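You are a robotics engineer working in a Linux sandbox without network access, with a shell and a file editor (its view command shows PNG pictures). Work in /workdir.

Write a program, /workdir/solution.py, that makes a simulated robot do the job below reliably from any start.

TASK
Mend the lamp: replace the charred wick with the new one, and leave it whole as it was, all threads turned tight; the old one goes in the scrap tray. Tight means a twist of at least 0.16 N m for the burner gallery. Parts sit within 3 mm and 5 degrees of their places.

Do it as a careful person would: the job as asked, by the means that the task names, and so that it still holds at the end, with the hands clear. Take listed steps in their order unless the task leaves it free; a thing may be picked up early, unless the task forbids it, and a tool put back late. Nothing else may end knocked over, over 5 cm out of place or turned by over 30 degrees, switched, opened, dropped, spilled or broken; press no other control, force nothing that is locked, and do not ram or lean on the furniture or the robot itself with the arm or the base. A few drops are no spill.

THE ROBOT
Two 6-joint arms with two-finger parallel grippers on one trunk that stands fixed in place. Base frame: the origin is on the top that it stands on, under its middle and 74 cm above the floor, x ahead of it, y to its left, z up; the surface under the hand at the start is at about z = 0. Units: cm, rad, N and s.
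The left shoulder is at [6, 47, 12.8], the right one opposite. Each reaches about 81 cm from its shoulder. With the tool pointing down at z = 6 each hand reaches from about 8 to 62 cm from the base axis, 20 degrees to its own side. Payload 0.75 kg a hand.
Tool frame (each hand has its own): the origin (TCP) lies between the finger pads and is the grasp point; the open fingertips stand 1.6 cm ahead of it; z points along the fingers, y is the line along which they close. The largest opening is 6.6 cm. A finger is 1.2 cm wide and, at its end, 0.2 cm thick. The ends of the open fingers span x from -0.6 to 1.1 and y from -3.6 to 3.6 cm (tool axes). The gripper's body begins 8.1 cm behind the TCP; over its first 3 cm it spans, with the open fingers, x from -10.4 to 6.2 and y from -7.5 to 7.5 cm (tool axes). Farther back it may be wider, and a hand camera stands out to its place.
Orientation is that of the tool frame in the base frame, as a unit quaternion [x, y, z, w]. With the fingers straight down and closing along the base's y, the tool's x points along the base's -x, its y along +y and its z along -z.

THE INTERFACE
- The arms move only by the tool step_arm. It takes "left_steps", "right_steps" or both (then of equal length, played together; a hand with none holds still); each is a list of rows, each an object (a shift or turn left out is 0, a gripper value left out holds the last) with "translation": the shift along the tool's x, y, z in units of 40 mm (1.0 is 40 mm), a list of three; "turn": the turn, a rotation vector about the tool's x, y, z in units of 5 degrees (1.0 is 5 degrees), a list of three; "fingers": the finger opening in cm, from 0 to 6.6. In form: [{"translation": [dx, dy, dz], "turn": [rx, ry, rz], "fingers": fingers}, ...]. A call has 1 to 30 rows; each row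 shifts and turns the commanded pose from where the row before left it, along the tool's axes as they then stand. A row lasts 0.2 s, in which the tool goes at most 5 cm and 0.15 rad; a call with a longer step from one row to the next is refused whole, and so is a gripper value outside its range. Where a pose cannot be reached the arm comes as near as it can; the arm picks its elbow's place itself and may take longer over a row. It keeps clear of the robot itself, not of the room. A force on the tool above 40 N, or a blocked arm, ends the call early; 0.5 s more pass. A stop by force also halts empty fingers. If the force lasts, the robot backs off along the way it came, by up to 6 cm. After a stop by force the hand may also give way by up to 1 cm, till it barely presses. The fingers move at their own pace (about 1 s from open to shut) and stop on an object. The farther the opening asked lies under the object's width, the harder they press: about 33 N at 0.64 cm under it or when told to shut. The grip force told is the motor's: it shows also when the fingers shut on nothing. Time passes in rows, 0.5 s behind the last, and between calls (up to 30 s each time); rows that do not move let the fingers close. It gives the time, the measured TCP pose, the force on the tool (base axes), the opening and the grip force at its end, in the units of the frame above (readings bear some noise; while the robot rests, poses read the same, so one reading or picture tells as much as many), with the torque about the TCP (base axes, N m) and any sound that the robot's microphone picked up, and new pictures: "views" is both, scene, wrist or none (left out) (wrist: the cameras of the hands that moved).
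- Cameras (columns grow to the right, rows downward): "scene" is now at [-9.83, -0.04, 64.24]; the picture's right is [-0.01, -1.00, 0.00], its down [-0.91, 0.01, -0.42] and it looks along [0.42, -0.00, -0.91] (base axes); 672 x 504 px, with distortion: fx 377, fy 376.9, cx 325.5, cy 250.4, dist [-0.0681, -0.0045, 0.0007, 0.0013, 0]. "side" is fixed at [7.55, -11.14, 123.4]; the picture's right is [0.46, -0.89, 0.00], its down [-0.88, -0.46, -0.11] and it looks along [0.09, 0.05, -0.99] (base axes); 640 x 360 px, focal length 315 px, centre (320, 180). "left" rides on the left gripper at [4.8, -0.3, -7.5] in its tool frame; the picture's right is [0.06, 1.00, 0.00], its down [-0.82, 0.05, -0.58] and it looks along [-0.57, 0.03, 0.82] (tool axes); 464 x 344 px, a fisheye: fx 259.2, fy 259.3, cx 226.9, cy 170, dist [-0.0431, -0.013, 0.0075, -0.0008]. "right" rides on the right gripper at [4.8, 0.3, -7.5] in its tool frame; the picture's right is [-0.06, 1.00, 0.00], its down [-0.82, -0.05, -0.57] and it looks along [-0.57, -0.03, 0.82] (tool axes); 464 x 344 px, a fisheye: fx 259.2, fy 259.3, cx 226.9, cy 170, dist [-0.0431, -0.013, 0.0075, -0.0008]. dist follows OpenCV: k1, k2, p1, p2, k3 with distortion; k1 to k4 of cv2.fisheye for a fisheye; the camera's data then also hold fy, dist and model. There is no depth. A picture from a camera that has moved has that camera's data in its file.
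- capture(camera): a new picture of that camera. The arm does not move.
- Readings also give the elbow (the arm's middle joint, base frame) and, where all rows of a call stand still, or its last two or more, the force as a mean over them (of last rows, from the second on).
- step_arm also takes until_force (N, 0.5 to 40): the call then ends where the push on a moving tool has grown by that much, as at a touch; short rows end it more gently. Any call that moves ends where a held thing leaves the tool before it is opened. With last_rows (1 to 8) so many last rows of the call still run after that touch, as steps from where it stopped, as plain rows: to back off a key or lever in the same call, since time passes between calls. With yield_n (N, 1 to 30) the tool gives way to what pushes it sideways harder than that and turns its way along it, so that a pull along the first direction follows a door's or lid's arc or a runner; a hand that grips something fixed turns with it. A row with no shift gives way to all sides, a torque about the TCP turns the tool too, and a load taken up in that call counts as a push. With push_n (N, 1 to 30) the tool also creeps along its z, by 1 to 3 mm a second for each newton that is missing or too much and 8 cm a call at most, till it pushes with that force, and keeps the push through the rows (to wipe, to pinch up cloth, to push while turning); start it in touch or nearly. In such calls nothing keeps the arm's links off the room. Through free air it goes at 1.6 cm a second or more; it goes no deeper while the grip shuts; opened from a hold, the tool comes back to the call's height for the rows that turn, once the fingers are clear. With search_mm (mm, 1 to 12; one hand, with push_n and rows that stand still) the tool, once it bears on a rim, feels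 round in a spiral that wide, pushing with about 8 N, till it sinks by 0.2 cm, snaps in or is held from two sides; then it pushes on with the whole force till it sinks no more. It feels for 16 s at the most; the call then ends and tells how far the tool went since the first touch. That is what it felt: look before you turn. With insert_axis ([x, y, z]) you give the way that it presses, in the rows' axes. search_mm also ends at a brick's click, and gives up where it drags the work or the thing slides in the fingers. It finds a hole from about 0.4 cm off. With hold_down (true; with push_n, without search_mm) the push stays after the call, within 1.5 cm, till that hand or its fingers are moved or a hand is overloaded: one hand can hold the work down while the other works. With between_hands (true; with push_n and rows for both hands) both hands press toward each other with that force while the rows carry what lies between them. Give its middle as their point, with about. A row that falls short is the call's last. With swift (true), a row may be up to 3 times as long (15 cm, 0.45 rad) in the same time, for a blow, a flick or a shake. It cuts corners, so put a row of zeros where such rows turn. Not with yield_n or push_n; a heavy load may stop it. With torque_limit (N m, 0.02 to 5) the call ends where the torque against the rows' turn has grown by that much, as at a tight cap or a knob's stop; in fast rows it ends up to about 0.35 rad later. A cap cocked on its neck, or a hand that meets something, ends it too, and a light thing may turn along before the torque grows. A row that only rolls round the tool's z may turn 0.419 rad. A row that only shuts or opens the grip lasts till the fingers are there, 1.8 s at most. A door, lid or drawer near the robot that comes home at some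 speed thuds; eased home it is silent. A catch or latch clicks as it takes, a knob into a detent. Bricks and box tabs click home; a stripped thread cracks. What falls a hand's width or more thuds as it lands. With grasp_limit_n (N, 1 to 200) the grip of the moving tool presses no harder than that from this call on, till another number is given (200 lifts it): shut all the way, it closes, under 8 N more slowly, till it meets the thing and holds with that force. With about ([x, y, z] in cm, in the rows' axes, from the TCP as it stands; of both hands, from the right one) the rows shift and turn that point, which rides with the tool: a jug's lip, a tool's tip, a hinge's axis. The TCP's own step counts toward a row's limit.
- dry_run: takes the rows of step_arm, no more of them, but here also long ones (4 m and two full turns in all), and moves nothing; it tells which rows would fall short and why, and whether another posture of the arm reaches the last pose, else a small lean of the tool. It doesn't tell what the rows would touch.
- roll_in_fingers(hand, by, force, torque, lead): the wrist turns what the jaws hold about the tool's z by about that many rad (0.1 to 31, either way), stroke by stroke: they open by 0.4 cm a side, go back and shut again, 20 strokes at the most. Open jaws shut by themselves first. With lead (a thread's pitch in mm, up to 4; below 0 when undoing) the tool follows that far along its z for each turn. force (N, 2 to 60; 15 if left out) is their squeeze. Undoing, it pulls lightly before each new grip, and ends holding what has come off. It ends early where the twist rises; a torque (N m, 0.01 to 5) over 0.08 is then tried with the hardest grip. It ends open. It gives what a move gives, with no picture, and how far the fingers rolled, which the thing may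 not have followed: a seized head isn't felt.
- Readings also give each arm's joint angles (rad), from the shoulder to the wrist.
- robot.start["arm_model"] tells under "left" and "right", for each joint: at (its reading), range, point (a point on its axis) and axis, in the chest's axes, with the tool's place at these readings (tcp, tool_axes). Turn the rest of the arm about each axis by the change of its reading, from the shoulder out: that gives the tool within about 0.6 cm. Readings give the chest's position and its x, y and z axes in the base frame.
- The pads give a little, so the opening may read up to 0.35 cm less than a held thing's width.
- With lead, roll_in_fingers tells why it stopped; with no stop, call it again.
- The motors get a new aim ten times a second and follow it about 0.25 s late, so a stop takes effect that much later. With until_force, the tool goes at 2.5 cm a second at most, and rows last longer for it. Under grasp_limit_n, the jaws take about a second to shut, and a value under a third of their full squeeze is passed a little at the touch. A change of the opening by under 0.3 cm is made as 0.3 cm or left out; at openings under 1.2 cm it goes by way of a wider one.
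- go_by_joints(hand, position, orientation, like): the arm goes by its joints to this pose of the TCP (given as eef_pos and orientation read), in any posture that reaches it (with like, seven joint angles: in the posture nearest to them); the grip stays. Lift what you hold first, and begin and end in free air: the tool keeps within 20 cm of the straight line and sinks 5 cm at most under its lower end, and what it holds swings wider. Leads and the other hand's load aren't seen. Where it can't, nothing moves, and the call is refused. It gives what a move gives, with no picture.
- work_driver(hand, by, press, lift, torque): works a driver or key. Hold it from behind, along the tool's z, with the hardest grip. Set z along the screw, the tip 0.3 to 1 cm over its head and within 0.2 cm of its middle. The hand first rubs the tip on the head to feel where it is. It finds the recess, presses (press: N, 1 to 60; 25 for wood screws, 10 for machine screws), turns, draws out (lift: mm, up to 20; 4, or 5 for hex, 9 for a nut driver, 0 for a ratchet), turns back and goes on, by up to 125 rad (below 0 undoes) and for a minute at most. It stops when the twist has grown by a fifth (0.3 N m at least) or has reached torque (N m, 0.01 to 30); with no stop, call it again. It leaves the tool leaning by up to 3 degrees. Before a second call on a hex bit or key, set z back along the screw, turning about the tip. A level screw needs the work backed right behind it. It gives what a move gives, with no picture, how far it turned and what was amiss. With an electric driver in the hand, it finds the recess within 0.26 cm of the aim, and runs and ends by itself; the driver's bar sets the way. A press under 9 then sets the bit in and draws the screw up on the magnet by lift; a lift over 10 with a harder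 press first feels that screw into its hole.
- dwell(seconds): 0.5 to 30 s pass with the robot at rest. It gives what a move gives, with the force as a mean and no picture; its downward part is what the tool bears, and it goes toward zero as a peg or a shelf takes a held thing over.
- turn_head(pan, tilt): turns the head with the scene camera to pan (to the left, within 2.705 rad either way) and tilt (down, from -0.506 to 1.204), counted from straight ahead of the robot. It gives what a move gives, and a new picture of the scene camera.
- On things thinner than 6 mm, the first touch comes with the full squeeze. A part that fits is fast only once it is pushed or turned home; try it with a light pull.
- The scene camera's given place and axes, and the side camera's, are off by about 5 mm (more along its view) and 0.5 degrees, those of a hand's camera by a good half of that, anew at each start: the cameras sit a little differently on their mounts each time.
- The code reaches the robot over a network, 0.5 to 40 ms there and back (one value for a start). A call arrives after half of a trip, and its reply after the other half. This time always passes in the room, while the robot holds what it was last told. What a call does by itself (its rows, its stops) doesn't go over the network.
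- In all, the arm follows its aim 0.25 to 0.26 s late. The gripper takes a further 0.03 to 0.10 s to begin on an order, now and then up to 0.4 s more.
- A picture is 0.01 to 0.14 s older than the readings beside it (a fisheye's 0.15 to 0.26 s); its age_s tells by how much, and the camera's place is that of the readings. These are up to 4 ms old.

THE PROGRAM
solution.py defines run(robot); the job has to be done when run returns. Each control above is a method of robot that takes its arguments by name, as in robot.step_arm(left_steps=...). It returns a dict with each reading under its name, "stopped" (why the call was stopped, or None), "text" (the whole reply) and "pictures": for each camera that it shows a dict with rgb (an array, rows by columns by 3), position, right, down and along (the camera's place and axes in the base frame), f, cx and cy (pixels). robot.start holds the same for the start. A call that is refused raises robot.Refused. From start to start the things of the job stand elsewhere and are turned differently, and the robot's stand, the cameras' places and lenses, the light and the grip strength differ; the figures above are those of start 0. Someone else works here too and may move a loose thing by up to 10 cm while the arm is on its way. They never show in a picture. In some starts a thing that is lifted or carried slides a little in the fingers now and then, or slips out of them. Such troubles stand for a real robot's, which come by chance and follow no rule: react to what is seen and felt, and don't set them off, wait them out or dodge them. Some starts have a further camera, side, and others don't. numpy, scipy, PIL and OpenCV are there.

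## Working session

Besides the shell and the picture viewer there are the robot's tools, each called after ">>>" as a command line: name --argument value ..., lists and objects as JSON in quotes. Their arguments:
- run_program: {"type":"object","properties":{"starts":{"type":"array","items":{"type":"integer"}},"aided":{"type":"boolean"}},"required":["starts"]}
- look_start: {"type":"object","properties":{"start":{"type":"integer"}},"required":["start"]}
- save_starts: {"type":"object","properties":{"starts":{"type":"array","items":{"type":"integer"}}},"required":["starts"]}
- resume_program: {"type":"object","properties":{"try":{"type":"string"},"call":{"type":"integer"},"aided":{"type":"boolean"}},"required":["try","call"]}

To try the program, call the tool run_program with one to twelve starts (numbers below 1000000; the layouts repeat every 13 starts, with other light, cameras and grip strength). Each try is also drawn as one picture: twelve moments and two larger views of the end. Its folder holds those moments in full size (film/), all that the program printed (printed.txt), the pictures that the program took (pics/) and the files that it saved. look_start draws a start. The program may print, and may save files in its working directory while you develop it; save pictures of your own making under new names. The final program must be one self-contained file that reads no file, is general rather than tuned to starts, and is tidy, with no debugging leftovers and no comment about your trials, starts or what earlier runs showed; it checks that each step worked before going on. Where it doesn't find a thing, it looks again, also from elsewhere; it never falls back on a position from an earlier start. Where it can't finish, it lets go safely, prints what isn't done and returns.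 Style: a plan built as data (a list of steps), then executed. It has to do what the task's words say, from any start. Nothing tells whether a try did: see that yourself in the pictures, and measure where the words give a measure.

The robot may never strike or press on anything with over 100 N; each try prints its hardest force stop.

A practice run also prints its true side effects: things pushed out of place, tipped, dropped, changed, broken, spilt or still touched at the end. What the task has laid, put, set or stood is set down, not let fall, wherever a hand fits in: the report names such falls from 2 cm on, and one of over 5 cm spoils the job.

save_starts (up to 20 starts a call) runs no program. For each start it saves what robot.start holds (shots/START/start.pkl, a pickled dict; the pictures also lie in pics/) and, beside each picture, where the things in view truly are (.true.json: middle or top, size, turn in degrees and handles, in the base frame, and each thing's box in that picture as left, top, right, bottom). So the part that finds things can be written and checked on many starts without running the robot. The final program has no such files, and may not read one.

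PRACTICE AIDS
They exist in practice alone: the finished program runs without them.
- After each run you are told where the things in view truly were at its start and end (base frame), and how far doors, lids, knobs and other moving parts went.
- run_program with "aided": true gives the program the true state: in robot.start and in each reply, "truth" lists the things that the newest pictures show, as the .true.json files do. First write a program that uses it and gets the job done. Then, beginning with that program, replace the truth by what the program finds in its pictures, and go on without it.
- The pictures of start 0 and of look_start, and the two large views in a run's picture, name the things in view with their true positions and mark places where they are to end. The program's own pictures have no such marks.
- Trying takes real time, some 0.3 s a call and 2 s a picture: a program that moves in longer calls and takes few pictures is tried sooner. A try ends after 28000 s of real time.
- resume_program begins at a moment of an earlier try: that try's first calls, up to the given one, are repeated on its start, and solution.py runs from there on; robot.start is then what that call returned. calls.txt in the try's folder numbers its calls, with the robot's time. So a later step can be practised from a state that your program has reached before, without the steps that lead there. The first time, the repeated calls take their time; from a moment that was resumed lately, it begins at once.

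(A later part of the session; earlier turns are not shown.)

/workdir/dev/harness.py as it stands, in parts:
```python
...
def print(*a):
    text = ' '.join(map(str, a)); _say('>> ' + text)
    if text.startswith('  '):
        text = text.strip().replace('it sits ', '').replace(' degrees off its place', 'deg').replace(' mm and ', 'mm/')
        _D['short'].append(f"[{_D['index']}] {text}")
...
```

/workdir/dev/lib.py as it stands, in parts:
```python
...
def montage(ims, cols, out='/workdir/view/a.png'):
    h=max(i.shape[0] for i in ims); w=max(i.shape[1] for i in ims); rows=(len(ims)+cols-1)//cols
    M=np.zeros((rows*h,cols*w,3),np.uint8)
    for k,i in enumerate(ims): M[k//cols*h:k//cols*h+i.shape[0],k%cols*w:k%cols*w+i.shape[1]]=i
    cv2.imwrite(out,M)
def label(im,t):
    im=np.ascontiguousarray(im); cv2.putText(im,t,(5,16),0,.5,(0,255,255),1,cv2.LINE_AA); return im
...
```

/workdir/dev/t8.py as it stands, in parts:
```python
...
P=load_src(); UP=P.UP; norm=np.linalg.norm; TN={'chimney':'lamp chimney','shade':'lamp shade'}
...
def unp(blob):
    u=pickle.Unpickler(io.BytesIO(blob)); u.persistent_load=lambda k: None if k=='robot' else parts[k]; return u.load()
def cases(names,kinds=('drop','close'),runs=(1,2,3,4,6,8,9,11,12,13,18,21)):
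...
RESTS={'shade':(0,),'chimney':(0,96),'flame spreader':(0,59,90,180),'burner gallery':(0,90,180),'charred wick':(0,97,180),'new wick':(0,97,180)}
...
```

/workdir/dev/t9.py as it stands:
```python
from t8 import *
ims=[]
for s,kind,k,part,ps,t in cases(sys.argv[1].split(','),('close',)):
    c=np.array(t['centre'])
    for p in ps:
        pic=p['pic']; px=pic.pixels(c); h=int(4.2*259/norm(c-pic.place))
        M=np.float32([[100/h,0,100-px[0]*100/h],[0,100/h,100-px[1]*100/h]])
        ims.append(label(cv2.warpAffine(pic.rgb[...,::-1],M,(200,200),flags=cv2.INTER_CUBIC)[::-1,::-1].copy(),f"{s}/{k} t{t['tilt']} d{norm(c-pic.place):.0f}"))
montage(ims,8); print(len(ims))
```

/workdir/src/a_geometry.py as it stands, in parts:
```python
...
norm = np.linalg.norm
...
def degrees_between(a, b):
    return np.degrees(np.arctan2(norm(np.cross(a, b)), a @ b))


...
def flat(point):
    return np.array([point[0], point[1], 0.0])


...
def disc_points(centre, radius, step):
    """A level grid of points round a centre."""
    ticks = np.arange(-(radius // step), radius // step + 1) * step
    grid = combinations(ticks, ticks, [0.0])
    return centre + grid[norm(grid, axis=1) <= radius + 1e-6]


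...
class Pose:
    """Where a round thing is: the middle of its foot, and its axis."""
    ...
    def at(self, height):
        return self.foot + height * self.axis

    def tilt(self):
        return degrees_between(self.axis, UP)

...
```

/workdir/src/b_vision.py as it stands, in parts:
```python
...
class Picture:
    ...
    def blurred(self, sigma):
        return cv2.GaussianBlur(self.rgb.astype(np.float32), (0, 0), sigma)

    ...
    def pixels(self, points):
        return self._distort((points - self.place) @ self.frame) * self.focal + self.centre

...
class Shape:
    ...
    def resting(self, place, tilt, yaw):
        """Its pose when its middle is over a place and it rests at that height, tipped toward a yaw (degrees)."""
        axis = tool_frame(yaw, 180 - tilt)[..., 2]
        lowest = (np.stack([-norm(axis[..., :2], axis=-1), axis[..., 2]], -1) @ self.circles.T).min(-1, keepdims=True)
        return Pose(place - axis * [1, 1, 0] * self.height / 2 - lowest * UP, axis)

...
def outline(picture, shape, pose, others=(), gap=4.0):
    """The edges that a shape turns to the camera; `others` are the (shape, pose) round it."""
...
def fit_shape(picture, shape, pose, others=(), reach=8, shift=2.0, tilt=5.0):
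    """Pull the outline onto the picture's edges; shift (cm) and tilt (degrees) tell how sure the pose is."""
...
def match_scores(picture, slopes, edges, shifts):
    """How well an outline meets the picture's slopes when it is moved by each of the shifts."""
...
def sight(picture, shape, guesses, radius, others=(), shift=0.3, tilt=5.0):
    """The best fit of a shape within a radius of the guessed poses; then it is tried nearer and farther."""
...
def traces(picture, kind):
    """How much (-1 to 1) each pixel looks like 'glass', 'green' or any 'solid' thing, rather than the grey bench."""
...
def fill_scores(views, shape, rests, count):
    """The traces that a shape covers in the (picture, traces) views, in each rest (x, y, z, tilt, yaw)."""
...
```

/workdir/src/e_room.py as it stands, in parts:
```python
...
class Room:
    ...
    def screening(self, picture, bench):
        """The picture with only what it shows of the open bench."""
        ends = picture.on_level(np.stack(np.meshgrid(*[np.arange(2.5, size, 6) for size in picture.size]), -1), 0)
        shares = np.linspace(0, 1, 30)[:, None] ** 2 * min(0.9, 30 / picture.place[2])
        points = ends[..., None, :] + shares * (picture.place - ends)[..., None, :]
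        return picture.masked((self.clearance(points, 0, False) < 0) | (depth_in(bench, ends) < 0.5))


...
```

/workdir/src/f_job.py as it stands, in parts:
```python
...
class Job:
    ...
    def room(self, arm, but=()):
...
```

View /workdir/view/a.png

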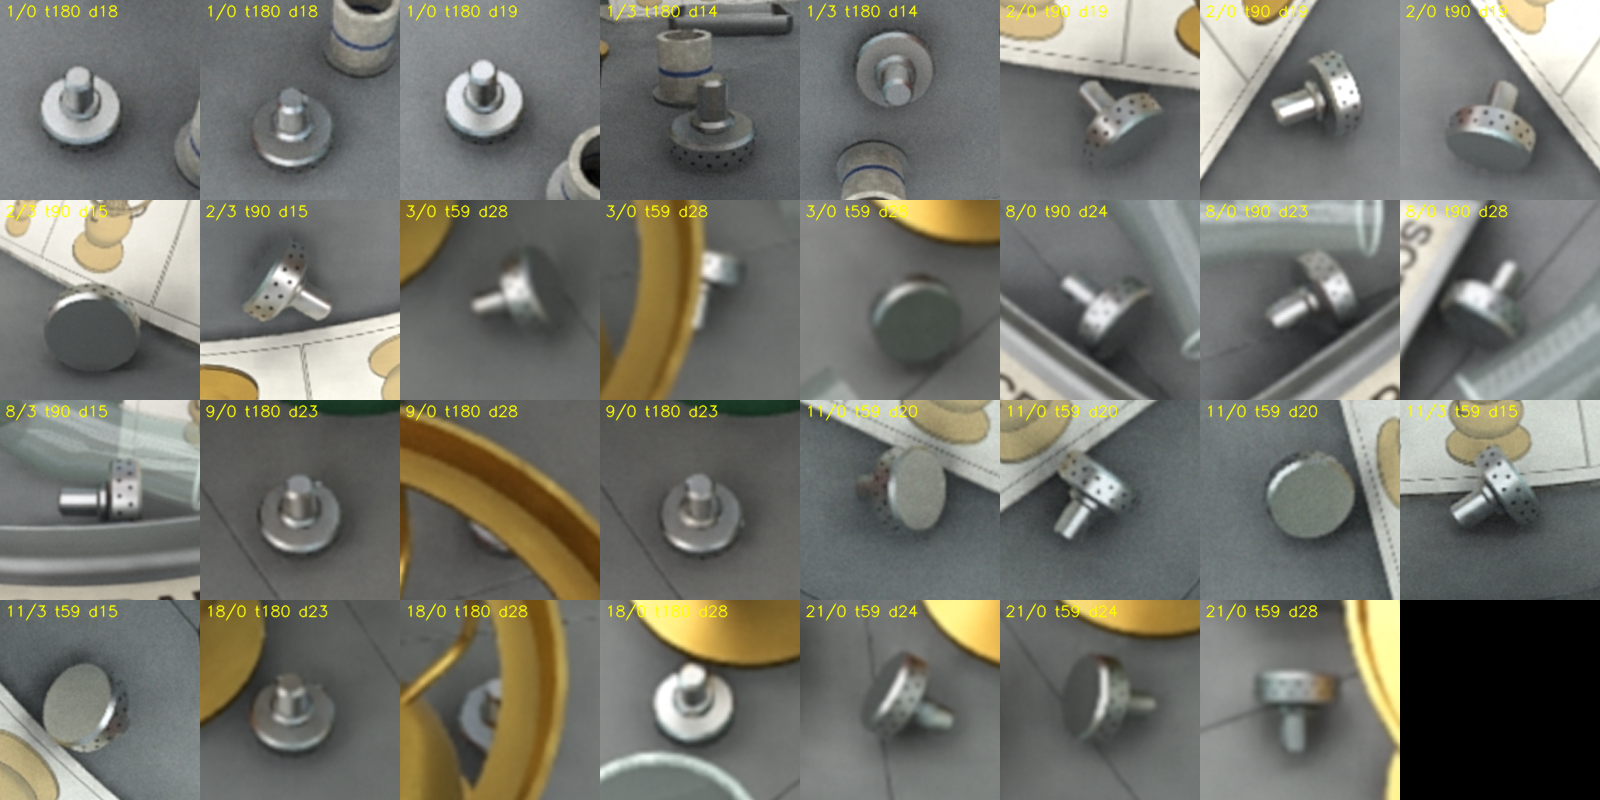

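```bash
cd /workdir/dev; python t9.py wick,gallery; cat bench.py
```

```text
46
from lib import *
import time
P=load_src(); name=sys.argv[1]; runs=sys.argv[2:] or [f'36/{s}' for s in range(1,13)]
parts={p.name:p for p in (P.SHADE,P.CHIMNEY,P.SPREADER,P.GALLERY,P.OLD_WICK,P.NEW_WICK)}; part=parts[name]
TN={'shade':'lamp shade','chimney':'lamp chimney'}; rng=np.random.default_rng(0); res={}; t0=time.time(); cnt=0
for run in runs:
    pics,_=log(P,run)
    for i,p in enumerate(pics):
        last={}
        for n,whole,f,place,frame in p['fits']: last[n]=(whole,f,p['pic'].seen_from(place,frame))
        t=p['truth'].get(TN.get(name,name))
        if name not in last or not t: continue
        _,f,pic=last[name]; h=part.shape.height/2; others=[]
        if 'lamp' in last:
            L=last['lamp'][1]; others=[(parts[m].shape,P.Pose(L.at(parts[m].home),L.axis)) for m in p['mounted'] if m!=name]+[(P.BASE,L)]
        held=p['held']==name; c=np.r_[f.at(h)[:2],t['centre'][2]]+rng.normal(0,.15,3)
        g=P.Pose(c-h*P.UP,P.UP)
        if held:
            g=g.moved(rng.uniform(0,1.3)*P.UP); y=p['tool'][1][:,1]
            G=[g.moved(r*P.UP) for r in (0,-.5,-1,-1.5)]+[g.moved(r*P.UP).tipped(np.radians(a)*y,part.grip) for r in (0,-1) for a in (-10,10)]
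            s=P.sight(pic,part.shape,G,1.0,others,.7,4)
        else: s=P.sight(pic,part.shape,[g.moved(r*P.UP) for r in (0,-.4,.4)],1.0 if name in p['mounted'] else 2,others,.7,2)
        cnt+=1; e=s.at(h)-t['centre']; tl=P.degrees_between(s.axis,P.UP); kind='held' if held else 'mounted' if name in p['mounted'] else 'loose'
        if 'lamp' in last and p['truth'].get('lamp base'): e=e-(L.at(7)-p['truth']['lamp base']['centre'])+0; kind+='/rel'
        res.setdefault(kind,[]).append([*e,tl-t['tilt'],s.share,s.count])
        if abs(e[2])>.4 or abs(tl-t['tilt'])>3 or s.share<.7: print('  ',run,i,kind,e,round(tl,1),t['tilt'],round(s.share,2),s.count,'was',round(f.share,2))
for k,v in res.items(): v=np.array(v); print(name,k,len(v),'mean',v.mean(0),'sd',v.std(0),'min',v.min(0)[4:])
print((time.time()-t0)/cnt)
```

View /workdir/view/a.png

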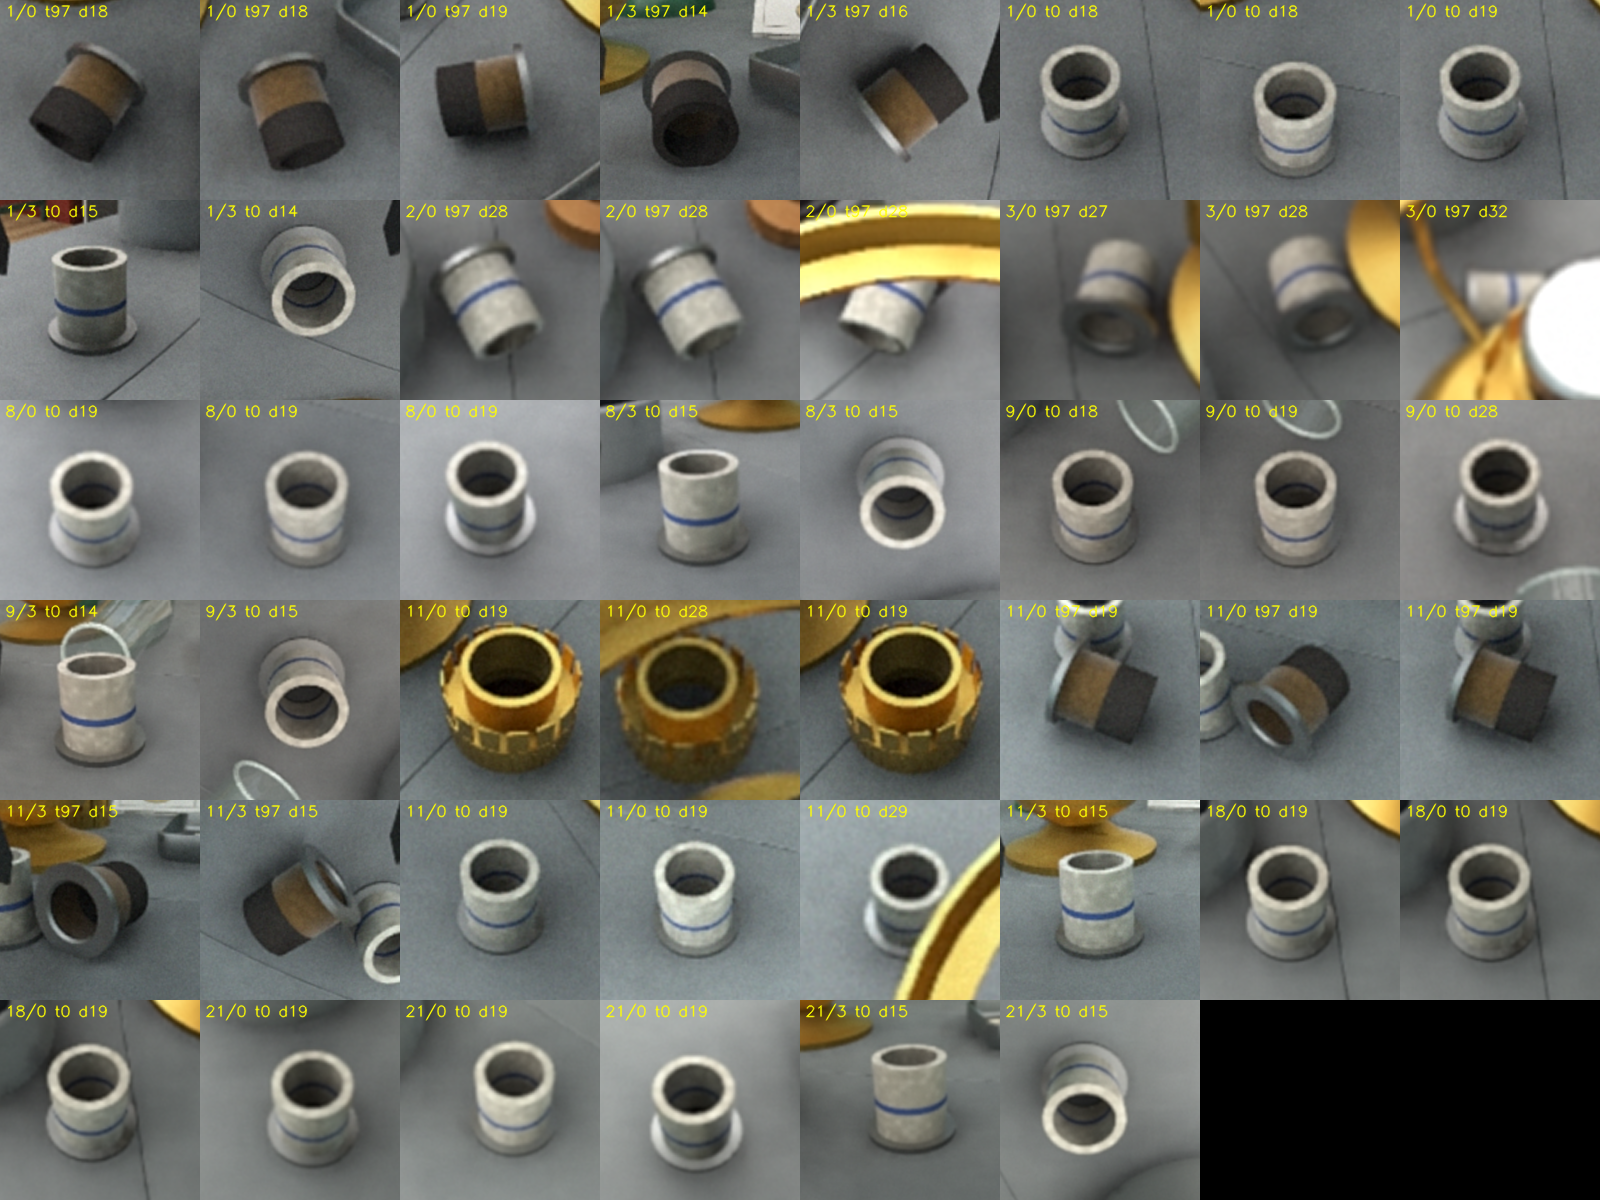

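```bash
cd /workdir/dev; cat > t10.py <<'EOF'
"""multi-view edge search over rests"""
from t8 import *
S=P.Shape
ALL={'flame spreader':S([(0,0,'mirror'),(0.68,0,'bevel'),(0.7,2.2,'mirror'),(1.77,2.22,'bevel'),(1.78,3.2,'mirror'),(1.64,3.3),(0,3.3)]),
 'charred wick':S([(1.16,0,'mirror'),(1.9,0),(1.9,0.2),(1.53,0.2,'brass'),(1.53,1.85,'dark'),(1.53,3.55),(1.16,3.55),(1.16,1.85,'brass'),(1.16,0)]),
 'new wick':S([(1.16,0,'mirror'),(1.9,0),(1.9,0.2),(1.54,0.2,'bevel'),(1.55,1.67,'blue'),(1.5,1.87,'bevel'),(1.53,3.55,'white'),(1.16,3.55,'dark'),(1.14,1.0,'vague'),(1.16,0)]),
 'burner gallery':S([(2.1,0,'brass'),(2.6,0),(2.6,1.7),(2.84,3.36),(2.53,1.7),(1.96,1.7),(1.96,3.98,'gilt'),(1.64,3.98,'dark'),(1.6,2.0,'vague'),(1.6,1.0),(2.1,1.0),(2.1,0)])}
def guesses(shape,tilts,place,step=20):
    return [shape.resting(place,t,y) for t in tilts for y in (range(0,360,step) if t%180 else [0])]
def search(pics,shape,G,radius,blur):
    cell=min(norm(G[0].foot-p.place) for p in pics)/259; step,patch=1.3*blur*cell,45*cell; found=[]
    sl=[np.stack([cv2.Sobel(p.blurred(blur),cv2.CV_32F,*w) for w in ((1,0),(0,1))],-1)*blur/8 for p in pics]
    shifts=P.disc_points(np.zeros(3),min(patch,radius),step)
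    for g in G:
        for c in P.disc_points(g.foot,radius+.7*patch if radius>patch else 0,1.4*patch):
            sc=0
            for p,s in zip(pics,sl):
                e=P.outline(p,shape,P.Pose(c,g.axis),(),gap=3*blur)
                if len(e.points)>=8: sc=sc+P.match_scores(p,s,e,shifts)
            if np.ndim(sc): found.append((sc.max()/len(pics),P.Pose(c+shifts[sc.argmax()],g.axis)))
    return sorted(found,key=lambda f:-f[0])
if __name__=='__main__':
  ims=[]
  for s,kind,k,part,ps,t in cases(sys.argv[1].split(','),sys.argv[2].split(',')):
    c=np.array(t['centre'])
    if len(ps)<3 or c[2]>8: continue
    t0=time.time(); pics=[]; sh=ALL[part.name]
    for p in ps:
        job=unp(p['job']); pics.append(job.room(job.right,[part]).screening(p['pic'],job.bench) if 's' in sys.argv[5] else p['pic'])
    R=float(sys.argv[3]); centre=P.flat(job.loose[part].foot) if R>10 else P.flat(c)+[1,-1,0]
    f=search(pics,sh,guesses(sh,RESTS[part.name],centre),R,float(sys.argv[4])); h=sh.height/2
    sc,pose=f[0]; e=pose.at(h)-c; other=next(((a,b) for a,b in f if norm(b.at(h)-pose.at(h))>3),(0,0))[0]; oo=next(((a,b) for a,b in f if P.degrees_between(b.axis,pose.axis)>45),(0,0))[0]
    print(s,kind,part.name,f"score {sc:.2f} elsewhere {other:.2f} turned {oo:.2f} err {e} tilt {pose.tilt():.0f} true {t['tilt']} away {norm((c-job.loose[part].foot)[:2]):.0f} {time.time()-t0:.0f}s",'BAD' if norm(e)>1.2 or abs(pose.tilt()-t['tilt'])>10 else '',flush=True)
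EOF
(timeout 570 python t10.py spreader drop 18 2 s > /tmp/a.txt 2>&1 &) ; timeout 570 python t10.py wick,gallery,spreader close 3 1.5 n; cat /tmp/a.txt
```

```text
1 close flame spreader score 2.77 elsewhere 0.00 turned 2.17 err [-0.75 -0.27 -0.05] tilt 180 true 180 away 0 2s 
1 close charred wick score 2.76 elsewhere 0.00 turned 1.33 err [-0.76 -0.27  0.03] tilt 97 true 97 away 0 2s 
1 close new wick score 3.01 elsewhere 0.00 turned 2.22 err [-0.76 -0.12 -0.03] tilt 0 true 0 away 0 2s 
2 close flame spreader score 2.11 elsewhere 1.55 turned 1.95 err [ 0.55 -0.7  -0.37] tilt 59 true 90 away 0 2s BAD
2 close new wick score 2.14 elsewhere 0.00 turned 2.08 err [ 0.14 -1.43  0.07] tilt 180 true 97 away 0 1s BAD
3 close flame spreader score 1.79 elsewhere 0.00 turned 1.72 err [ 1.65 -0.78  0.35] tilt 180 true 59 away 0 1s BAD
3 close new wick score 1.86 elsewhere 1.56 turned 1.50 err [ 0.57 -0.14  0.03] tilt 97 true 97 away 0 1s 
8 close flame spreader score 2.15 elsewhere 1.67 turned 2.00 err [ 0.25 -0.06 -0.02] tilt 90 true 90 away 0 1s 
8 close new wick score 3.20 elsewhere 0.00 turned 2.30 err [-0.2  -0.55 -0.03] tilt 0 true 0 away 0 2s 
9 close flame spreader score 2.19 elsewhere 0.00 turned 2.14 err [-0.3  -0.26 -0.05] tilt 180 true 180 away 0 1s 
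9 close new wick score 3.05 elsewhere 0.00 turned 2.28 err [-0.35 -0.1  -0.03] tilt 0 true 0 away 0 2s 
11 close flame spreader score 2.43 elsewhere 1.53 turned 1.90 err [0.38 0.54 0.13] tilt 59 true 59 away 0 2s 
11 close burner gallery score 3.75 elsewhere 0.00 turned 2.45 err [ 0.09  0.51 -0.01] tilt 0 true 0 away 0 1s 
11 close charred wick score 2.60 elsewhere 0.00 turned 1.48 err [0.24 0.21 0.03] tilt 97 true 97 away 0 1s 
11 close new wick score 2.86 elsewhere 0.00 turned 2.27 err [ 0.08  0.38 -0.03] tilt 0 true 0 away 0 1s 
18 close flame spreader score 2.61 elsewhere 0.00 turned 1.97 err [-0.29 -0.26 -0.05] tilt 180 true 180 away 0 1s 
18 close new wick score 3.18 elsewhere 0.00 turned 2.49 err [-0.34 -0.11 -0.03] tilt 0 true 0 away 0 2s 
21 close flame spreader score 2.22 elsewhere 0.00 turned 2.15 err [ 0.08 -0.63  0.35] tilt 180 true 59 away 0 1s BAD
21 close new wick score 3.32 elsewhere 0.00 turned 2.24 err [ 0.55 -0.4  -0.03] tilt 0 true 0 away 0 2s 
1 drop flame spreader score 2.43 elsewhere 1.81 turned 2.17 err [-1.06  0.07 -0.05] tilt 180 true 180 away 11 21s 
```

```bash
cd /workdir/dev; sleep 120; cat /tmp/a.txt; cat > t11.py <<'EOF'
"""single-view sight over rests in the close views"""
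from t10 import *
ims=[]; good=tot=0
for s,kind,k,part,ps,t in cases(sys.argv[1].split(','),('close',)):
    c=np.array(t['centre']); sh=ALL[part.name]; h=sh.height/2
    for p in ps:
        pic=p['pic']; t0=time.time()
        f=P.sight(pic,sh,guesses(sh,RESTS[part.name],P.flat(c)+[1,-1,0],int(sys.argv[2])),2.4,(),.5,float(sys.argv[3]))
        e=f.at(h)-c; bad=norm(e)>1.3 or abs(f.tilt()-t['tilt'])>12; good+=not bad; tot+=1
        px=pic.pixels(c); hh=int(4.2*259/norm(c-pic.place)); M=np.float32([[100/hh,0,100-px[0]*100/hh],[0,100/hh,100-px[1]*100/hh]])
        im=cv2.warpAffine(pic.rgb[...,::-1],M,(200,200),flags=cv2.INTER_CUBIC)
        for q in P.outline(pic,sh,f,gap=2).pixels: cv2.circle(im,tuple((M@np.r_[q,1]).round().astype(int)),1,(0,0,255) if bad else (0,255,0),-1)
        ims.append(label(im[::-1,::-1].copy(),f"{s} t{t['tilt']}/{f.tilt():.0f} {f.share:.2f} n{f.count}"))
montage(ims,8); print(good,tot,time.time()-t0)
EOF
python t11.py spreader 20 8
```

```text
1 drop flame spreader score 2.43 elsewhere 1.81 turned 2.17 err [-1.06  0.07 -0.05] tilt 180 true 180 away 11 21s 
2 drop flame spreader score 1.87 elsewhere 1.36 turned 1.52 err [-20.56  14.92  -0.02] tilt 90 true 90 away 31 20s BAD
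3 drop flame spreader score 1.94 elsewhere 1.80 turned 1.87 err [ 1.4  -0.81  0.48] tilt 90 true 59 away 11 20s BAD
8 drop flame spreader score 1.95 elsewhere 1.84 turned 1.92 err [ 1.38 -2.14 -0.02] tilt 90 true 90 away 10 20s BAD
9 drop flame spreader score 2.43 elsewhere 1.79 turned 1.97 err [-0.44 -0.41 -0.05] tilt 180 true 180 away 7 20s 
11 drop flame spreader score 1.57 elsewhere 1.41 turned 1.55 err [ 8.51 22.72  0.13] tilt 59 true 59 away 19 20s BAD
18 drop flame spreader score 2.54 elsewhere 1.88 turned 2.09 err [-0.38 -0.18 -0.05] tilt 180 true 180 away 12 20s 
15 31 0.8666274547576904
```

View /workdir/view/a.png

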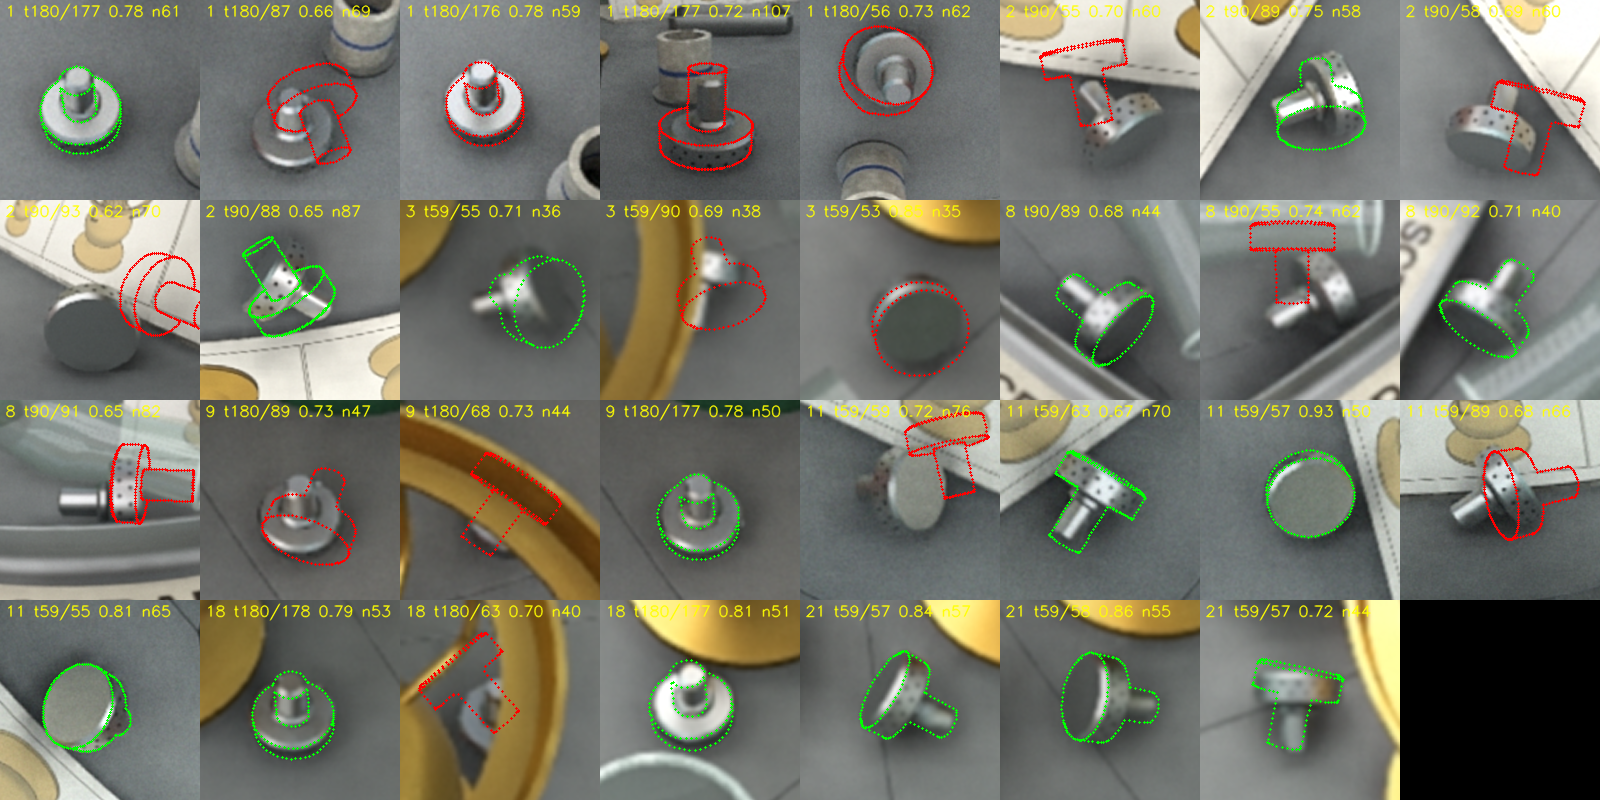

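```bash
cd /workdir/dev; cat > t12.py <<'EOF'
from t10 import *
ims=[]
for s,kind,k,part,ps,t in cases(['spreader'],('close',)):
    c=np.array(t['centre'])
    for j,p in enumerate(ps):
        if (s,k,j) not in [(1,3,0),(2,0,1),(2,3,1),(8,3,0),(11,3,0),(11,0,1),(21,0,2),(18,0,2)]: continue
        pic=p['pic']; px=pic.pixels(c); hh=(2.8*259/norm(c-pic.place)); M=np.float32([[200/hh,0,200-px[0]*200/hh],[0,200/hh,200-px[1]*200/hh]])
        ims.append(label(cv2.warpAffine(pic.rgb[...,::-1],M,(400,400),flags=cv2.INTER_CUBIC)[::-1,::-1].copy(),f"{s}/{k} t{t['tilt']} 71px/cm"))
montage(ims,4)
EOF
python t12.py
```

```text
(no output)
```

View /workdir/view/a.png

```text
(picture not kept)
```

```bash
cd /workdir/dev; pkill -f t10.py; sed -i "s/^ALL={'flame spreader':.*/ALL={'flame spreader':S([(0,0,'mirror'),(0.58,0,'bevel'),(0.58,1.6,'mirror'),(0.9,1.7),(0.9,1.9,'vague'),(0.6,2.1,'mirror'),(1.7,2.1,'bevel'),(1.78,2.2),(1.78,3.2,'mirror'),(1.64,3.3),(0,3.3)]),/" t10.py; python t11.py spreader 20 8
```

```text
15 31 1.0577683448791504
```

View /workdir/view/a.png

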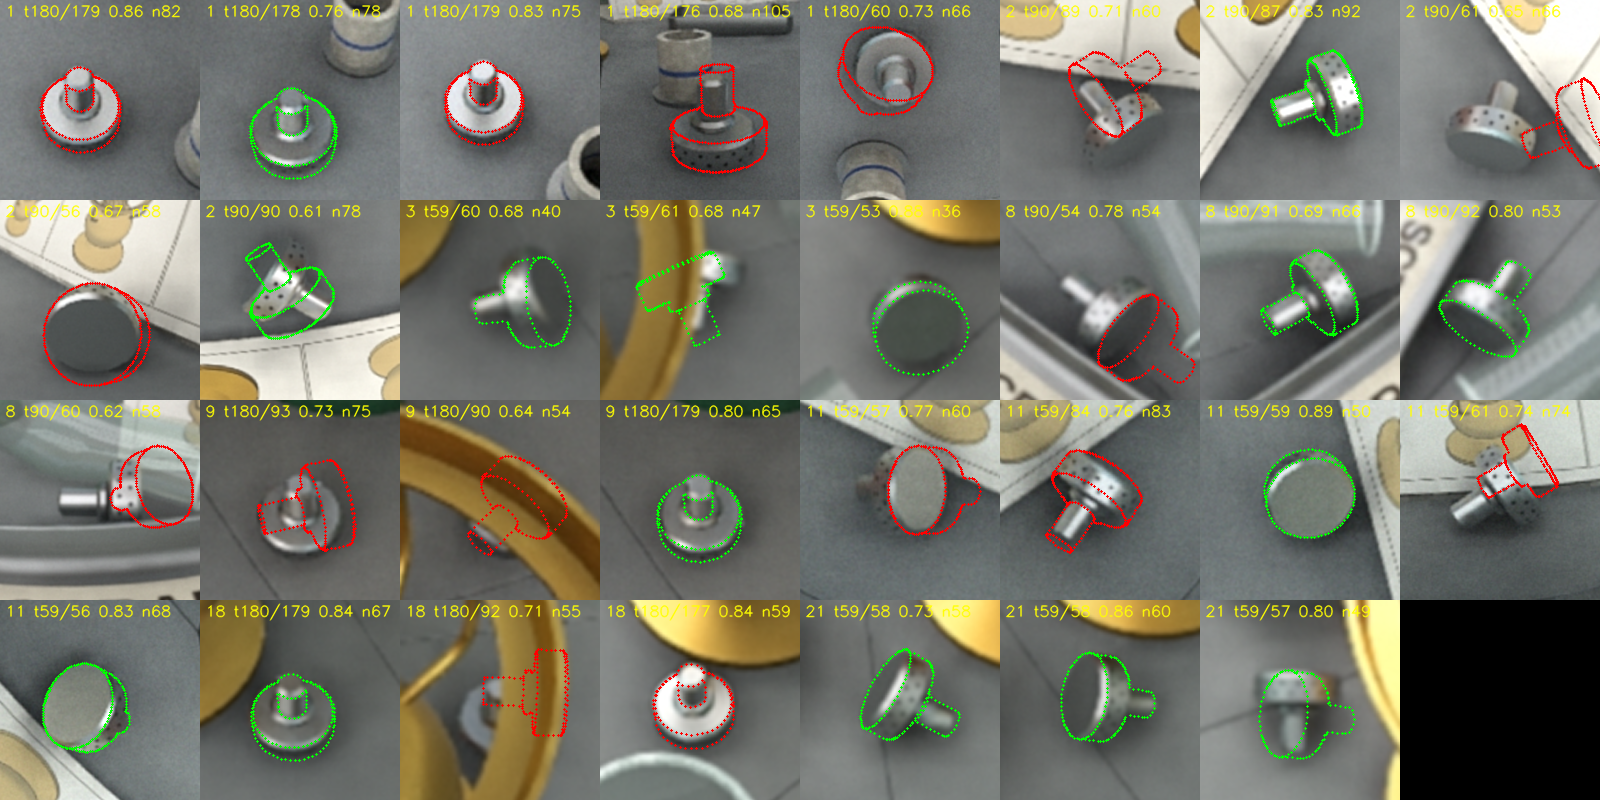

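```bash
cd /workdir/dev; cat > t13.py <<'EOF'
"""two-stage multi-view"""
from t10 import *
def refine(pics,sh,cands,n,mode,tr):
    sl=[np.stack([cv2.Sobel(p.blurred(.8),cv2.CV_32F,*w) for w in ((1,0),(0,1))],-1)*.8/8 for p in pics]; out=[]
    for sc,pose in cands[:n]:
        fits=[P.fit_shape(p,sh,pose,(),3,.15,4) for p in pics]
        m=np.mean([P.match_scores(p,s,P.outline(p,sh,f),np.zeros((1,3)))[0] for p,s,f in zip(pics,sl,fits)])
        yaw=np.degrees(np.arctan2(pose.axis[1],pose.axis[0])); fill=P.fill_scores(list(zip(pics,tr)),sh,np.array([[*P.flat(pose.at(sh.height/2)),pose.tilt(),yaw]]),377)[0]
        out.append((sc,m,np.mean([f.share*f.count**.3 for f in fits]),fill,pose))
    return out
if __name__=='__main__':
  res=[]
  for s,kind,k,part,ps,t in cases(sys.argv[1].split(','),sys.argv[2].split(',')):
    c=np.array(t['centre'])
    if len(ps)<3 or c[2]>8: continue
    t0=time.time(); pics=[]; sh=ALL[part.name]
    for p in ps:
        job=unp(p['job']); pics.append(job.room(job.right,[part]).screening(p['pic'],job.bench) if 's' in sys.argv[5] else p['pic'])
    R=float(sys.argv[3]); centre=P.flat(job.loose[part].foot) if R>10 else P.flat(c)+[1,-1,0]
    f=search(pics,sh,guesses(sh,RESTS[part.name],centre),R,float(sys.argv[4])); h=sh.height/2
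    o=refine(pics,sh,f,30,0,[P.traces(p,'solid') for p in pics]); line=f"{s} {kind} {part.name} true {t['tilt']}: "
    for name,key in (('coarse',lambda r:r[0]),('match',lambda r:r[1]),('share',lambda r:r[2]),('m+fill',lambda r:r[1]+r[3])):
        o.sort(key=lambda r:-key(r)); pose=o[0][-1]; e=pose.at(h)-c; nx=next((key(r) for r in o if P.degrees_between(r[-1].axis,pose.axis)>45 or norm(r[-1].foot-pose.foot)>3),0)
        line+=f"| {name} {key(o[0]):.2f}/{nx:.2f} e{norm(e):.1f} t{pose.tilt():.0f} y{np.degrees(np.arctan2(pose.axis[1],pose.axis[0]))*(pose.tilt()%180>1):.0f} {'BAD' if norm(e)>1.6 or abs(pose.tilt()-t['tilt'])>10 else 'ok'} "
    print(line,flush=True)
EOF
(timeout 500 python t13.py spreader,wick,gallery close 3 1.2 s > /tmp/a.txt 2>&1 &) ; timeout 500 python t13.py spreader,wick,gallery close 3 1.2 n; sleep 5; echo; cat /tmp/a.txt
```

```text
1 close flame spreader true 180: | coarse 3.12/2.23 e0.8 t180 y0 ok | match 2.84/1.91 e0.8 t180 y0 ok | share 2.15/2.15 e1.7 t90 y40 BAD | m+fill 3.30/2.33 e0.8 t180 y0 ok 
1 close charred wick true 97: | coarse 2.87/1.27 e0.8 t97 y-140 ok | match 2.67/1.13 e0.8 t97 y-140 ok | share 2.69/1.19 e0.8 t97 y-140 ok | m+fill 3.52/1.92 e0.8 t97 y-140 ok 
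1 close new wick true 0: | coarse 3.34/2.18 e0.8 t0 y0 ok | match 3.44/1.73 e0.8 t0 y0 ok | share 3.81/1.82 e0.8 t0 y0 ok | m+fill 4.02/2.24 e0.8 t0 y0 ok 
2 close flame spreader true 90: | coarse 2.19/2.08 e0.6 t59 y0 BAD | match 1.92/1.83 e0.6 t59 y0 BAD | share 1.96/1.93 e1.1 t90 y-120 ok | m+fill 2.37/2.30 e0.7 t180 y0 BAD 
2 close new wick true 97: | coarse 2.08/2.05 e1.3 t180 y0 BAD | match 2.16/1.79 e0.6 t97 y-60 ok | share 2.08/1.78 e0.6 t97 y-60 ok | m+fill 2.82/2.50 e0.6 t97 y-60 ok 
3 close flame spreader true 59: | coarse 1.87/1.77 e1.4 t59 y-60 ok | match 1.67/1.44 e1.4 t59 y-60 ok | share 1.83/1.48 e0.6 t59 y-20 ok | m+fill 2.41/2.24 e1.4 t59 y-60 ok 
3 close new wick true 97: | coarse 1.95/1.61 e0.5 t97 y80 ok | match 1.96/1.25 e0.7 t97 y60 ok | share 1.87/1.27 e0.5 t97 y80 ok | m+fill 2.69/2.14 e0.7 t97 y60 ok 
8 close flame spreader true 90: | coarse 2.38/2.00 e0.2 t90 y-80 ok | match 2.36/1.89 e0.2 t90 y-80 ok | share 2.26/1.88 e0.2 t90 y-80 ok | m+fill 2.87/2.62 e0.2 t90 y-80 ok 
8 close new wick true 0: | coarse 3.58/2.32 e0.6 t0 y0 ok | match 3.49/2.06 e0.6 t0 y0 ok | share 3.35/1.52 e0.6 t0 y0 ok | m+fill 4.07/2.51 e0.6 t0 y0 ok 
9 close flame spreader true 180: | coarse 2.39/2.25 e0.5 t180 y0 ok | match 2.24/1.88 e0.5 t180 y0 ok | share 1.95/1.93 e0.5 t180 y0 ok | m+fill 2.73/2.14 e0.5 t180 y0 ok 
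9 close new wick true 0: | coarse 3.27/2.27 e0.4 t0 y0 ok | match 3.35/1.82 e0.4 t0 y0 ok | share 3.61/1.75 e0.4 t0 y0 ok | m+fill 3.93/2.29 e0.4 t0 y0 ok 
11 close flame spreader true 59: | coarse 2.49/1.97 e0.7 t59 y-80 ok | match 2.36/1.76 e0.7 t59 y-80 ok | share 2.28/2.07 e0.7 t59 y-100 ok | m+fill 2.33/2.07 e0.7 t59 y-80 ok 
11 close burner gallery true 0: | coarse 3.81/2.55 e0.6 t0 y0 ok | match 3.62/1.96 e0.6 t0 y0 ok | share 3.30/1.72 e0.6 t0 y0 ok | m+fill 4.73/3.06 e0.6 t0 y0 ok 
11 close charred wick true 97: | coarse 2.66/1.44 e0.3 t97 y-20 ok | match 2.55/1.07 e0.3 t97 y-20 ok | share 2.64/1.34 e0.3 t97 y-20 ok | m+fill 3.37/1.98 e0.3 t97 y-20 ok 
11 close new wick true 0: | coarse 3.25/2.24 e0.2 t0 y0 ok | match 3.29/1.88 e0.2 t0 y0 ok | share 3.26/1.85 e0.2 t0 y0 ok | m+fill 3.87/2.32 e0.2 t0 y0 ok 
18 close flame spreader true 180: | coarse 2.86/2.02 e0.5 t180 y0 ok | match 2.77/1.79 e0.5 t180 y0 ok | share 2.26/1.64 e0.5 t180 y0 ok | m+fill 3.34/2.41 e0.5 t180 y0 ok 
18 close new wick true 0: | coarse 3.48/2.44 e0.4 t0 y0 ok | match 3.42/2.21 e0.4 t0 y0 ok | share 3.67/1.79 e0.4 t0 y0 ok | m+fill 4.01/2.79 e0.4 t0 y0 ok 
21 close flame spreader true 59: | coarse 2.30/2.08 e0.6 t59 y160 ok | match 2.19/1.69 e0.6 t59 y160 ok | share 2.08/1.68 e0.6 t59 y160 ok | m+fill 2.42/2.19 e0.6 t59 y160 ok 
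21 close new wick true 0: | coarse 3.53/2.30 e0.7 t0 y0 ok | match 3.41/1.91 e0.7 t0 y0 ok | share 3.57/1.56 e0.7 t0 y0 ok | m+fill 4.02/2.42 e0.7 t0 y0 ok 

1 close flame spreader true 180: | coarse 3.12/2.23 e0.8 t180 y0 ok | match 2.84/1.91 e0.8 t180 y0 ok | share 2.15/2.15 e1.7 t90 y40 BAD | m+fill 3.29/2.32 e0.8 t180 y0 ok 
1 close charred wick true 97: | coarse 2.87/1.27 e0.8 t97 y-140 ok | match 2.67/1.13 e0.8 t97 y-140 ok | share 2.69/1.19 e0.8 t97 y-140 ok | m+fill 3.52/1.91 e0.8 t97 y-140 ok 
1 close new wick true 0: | coarse 3.34/2.18 e0.8 t0 y0 ok | match 3.44/1.73 e0.8 t0 y0 ok | share 3.81/1.82 e0.8 t0 y0 ok | m+fill 4.02/2.24 e0.8 t0 y0 ok 
2 close flame spreader true 90: | coarse 1.95/1.85 e0.9 t90 y-140 ok | match 1.67/1.67 e1.7 t90 y100 BAD | share 2.06/1.96 e1.3 t180 y0 BAD | m+fill 2.04/2.04 e0.9 t90 y-140 ok 
2 close new wick true 97: | coarse 1.47/1.47 e0.6 t97 y-60 ok | match 1.61/1.21 e0.6 t97 y-60 ok | share 1.44/1.16 e0.6 t97 y-60 ok | m+fill 1.95/1.63 e0.6 t97 y-60 ok 
3 close flame spreader true 59: | coarse 1.83/1.77 e1.4 t59 y-60 ok | match 1.86/1.56 e0.5 t59 y-20 ok | share 2.05/1.42 e0.5 t59 y-20 ok | m+fill 2.32/2.22 e0.5 t59 y-20 ok 
3 close new wick true 97: | coarse 1.58/0.98 e0.5 t97 y80 ok | match 1.44/0.87 e0.7 t97 y60 ok | share 1.26/0.85 e0.7 t97 y60 ok | m+fill 1.97/1.29 e0.7 t97 y60 ok 
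8 close flame spreader true 90: | coarse 2.37/1.91 e0.2 t90 y-80 ok | match 2.38/1.86 e0.2 t90 y-80 ok | share 2.14/1.86 e0.2 t90 y-80 ok | m+fill 2.92/2.45 e0.2 t90 y-80 ok 
8 close new wick true 0: | coarse 3.58/2.32 e0.6 t0 y0 ok | match 3.49/2.06 e0.6 t0 y0 ok | share 3.35/1.52 e0.6 t0 y0 ok | m+fill 4.07/2.51 e0.6 t0 y0 ok 
9 close flame spreader true 180: | coarse 2.48/2.14 e0.5 t180 y0 ok | match 2.39/1.79 e0.5 t180 y0 ok | share 1.85/1.77 e0.6 t90 y-20 BAD | m+fill 2.53/1.92 e0.5 t180 y0 ok 
9 close new wick true 0: | coarse 3.27/2.27 e0.4 t0 y0 ok | match 3.35/1.82 e0.4 t0 y0 ok | share 3.61/1.75 e0.4 t0 y0 ok | m+fill 3.93/2.29 e0.4 t0 y0 ok 
11 close flame spreader true 59: | coarse 2.40/1.94 e0.7 t59 y-80 ok | match 2.42/1.55 e0.7 t59 y-80 ok | share 2.12/2.06 e0.9 t59 y-100 ok | m+fill 2.54/1.86 e0.7 t59 y-80 ok 
11 close burner gallery true 0: | coarse 2.89/2.07 e0.5 t0 y0 ok | match 2.57/1.61 e0.5 t0 y0 ok | share 2.26/1.34 e0.5 t0 y0 ok | m+fill 3.32/2.35 e0.5 t0 y0 ok 
11 close charred wick true 97: | coarse 2.69/1.32 e0.3 t97 y-20 ok | match 2.69/1.01 e0.3 t97 y-20 ok | share 2.68/1.32 e0.3 t97 y-20 ok | m+fill 3.42/1.75 e0.3 t97 y-20 ok 
11 close new wick true 0: | coarse 3.22/2.16 e0.4 t0 y0 ok | match 3.17/1.82 e0.4 t0 y0 ok | share 3.47/1.75 e0.4 t0 y0 ok | m+fill 3.71/2.24 e0.4 t0 y0 ok 
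18 close flame spreader true 180: | coarse 2.05/1.72 e0.5 t180 y0 ok | match 2.03/1.48 e0.5 t180 y0 ok | share 1.59/1.51 e1.8 t90 y60 BAD | m+fill 2.22/1.55 e0.5 t180 y0 ok 
18 close new wick true 0: | coarse 3.41/2.45 e0.3 t0 y0 ok | match 3.37/2.22 e0.3 t0 y0 ok | share 3.54/1.86 e0.3 t0 y0 ok | m+fill 3.98/2.73 e0.3 t0 y0 ok 
21 close flame spreader true 59: | coarse 2.28/2.07 e0.6 t59 y160 ok | match 2.18/1.69 e0.6 t59 y160 ok | share 2.07/1.68 e0.6 t59 y160 ok | m+fill 2.41/2.19 e0.6 t59 y160 ok 
```

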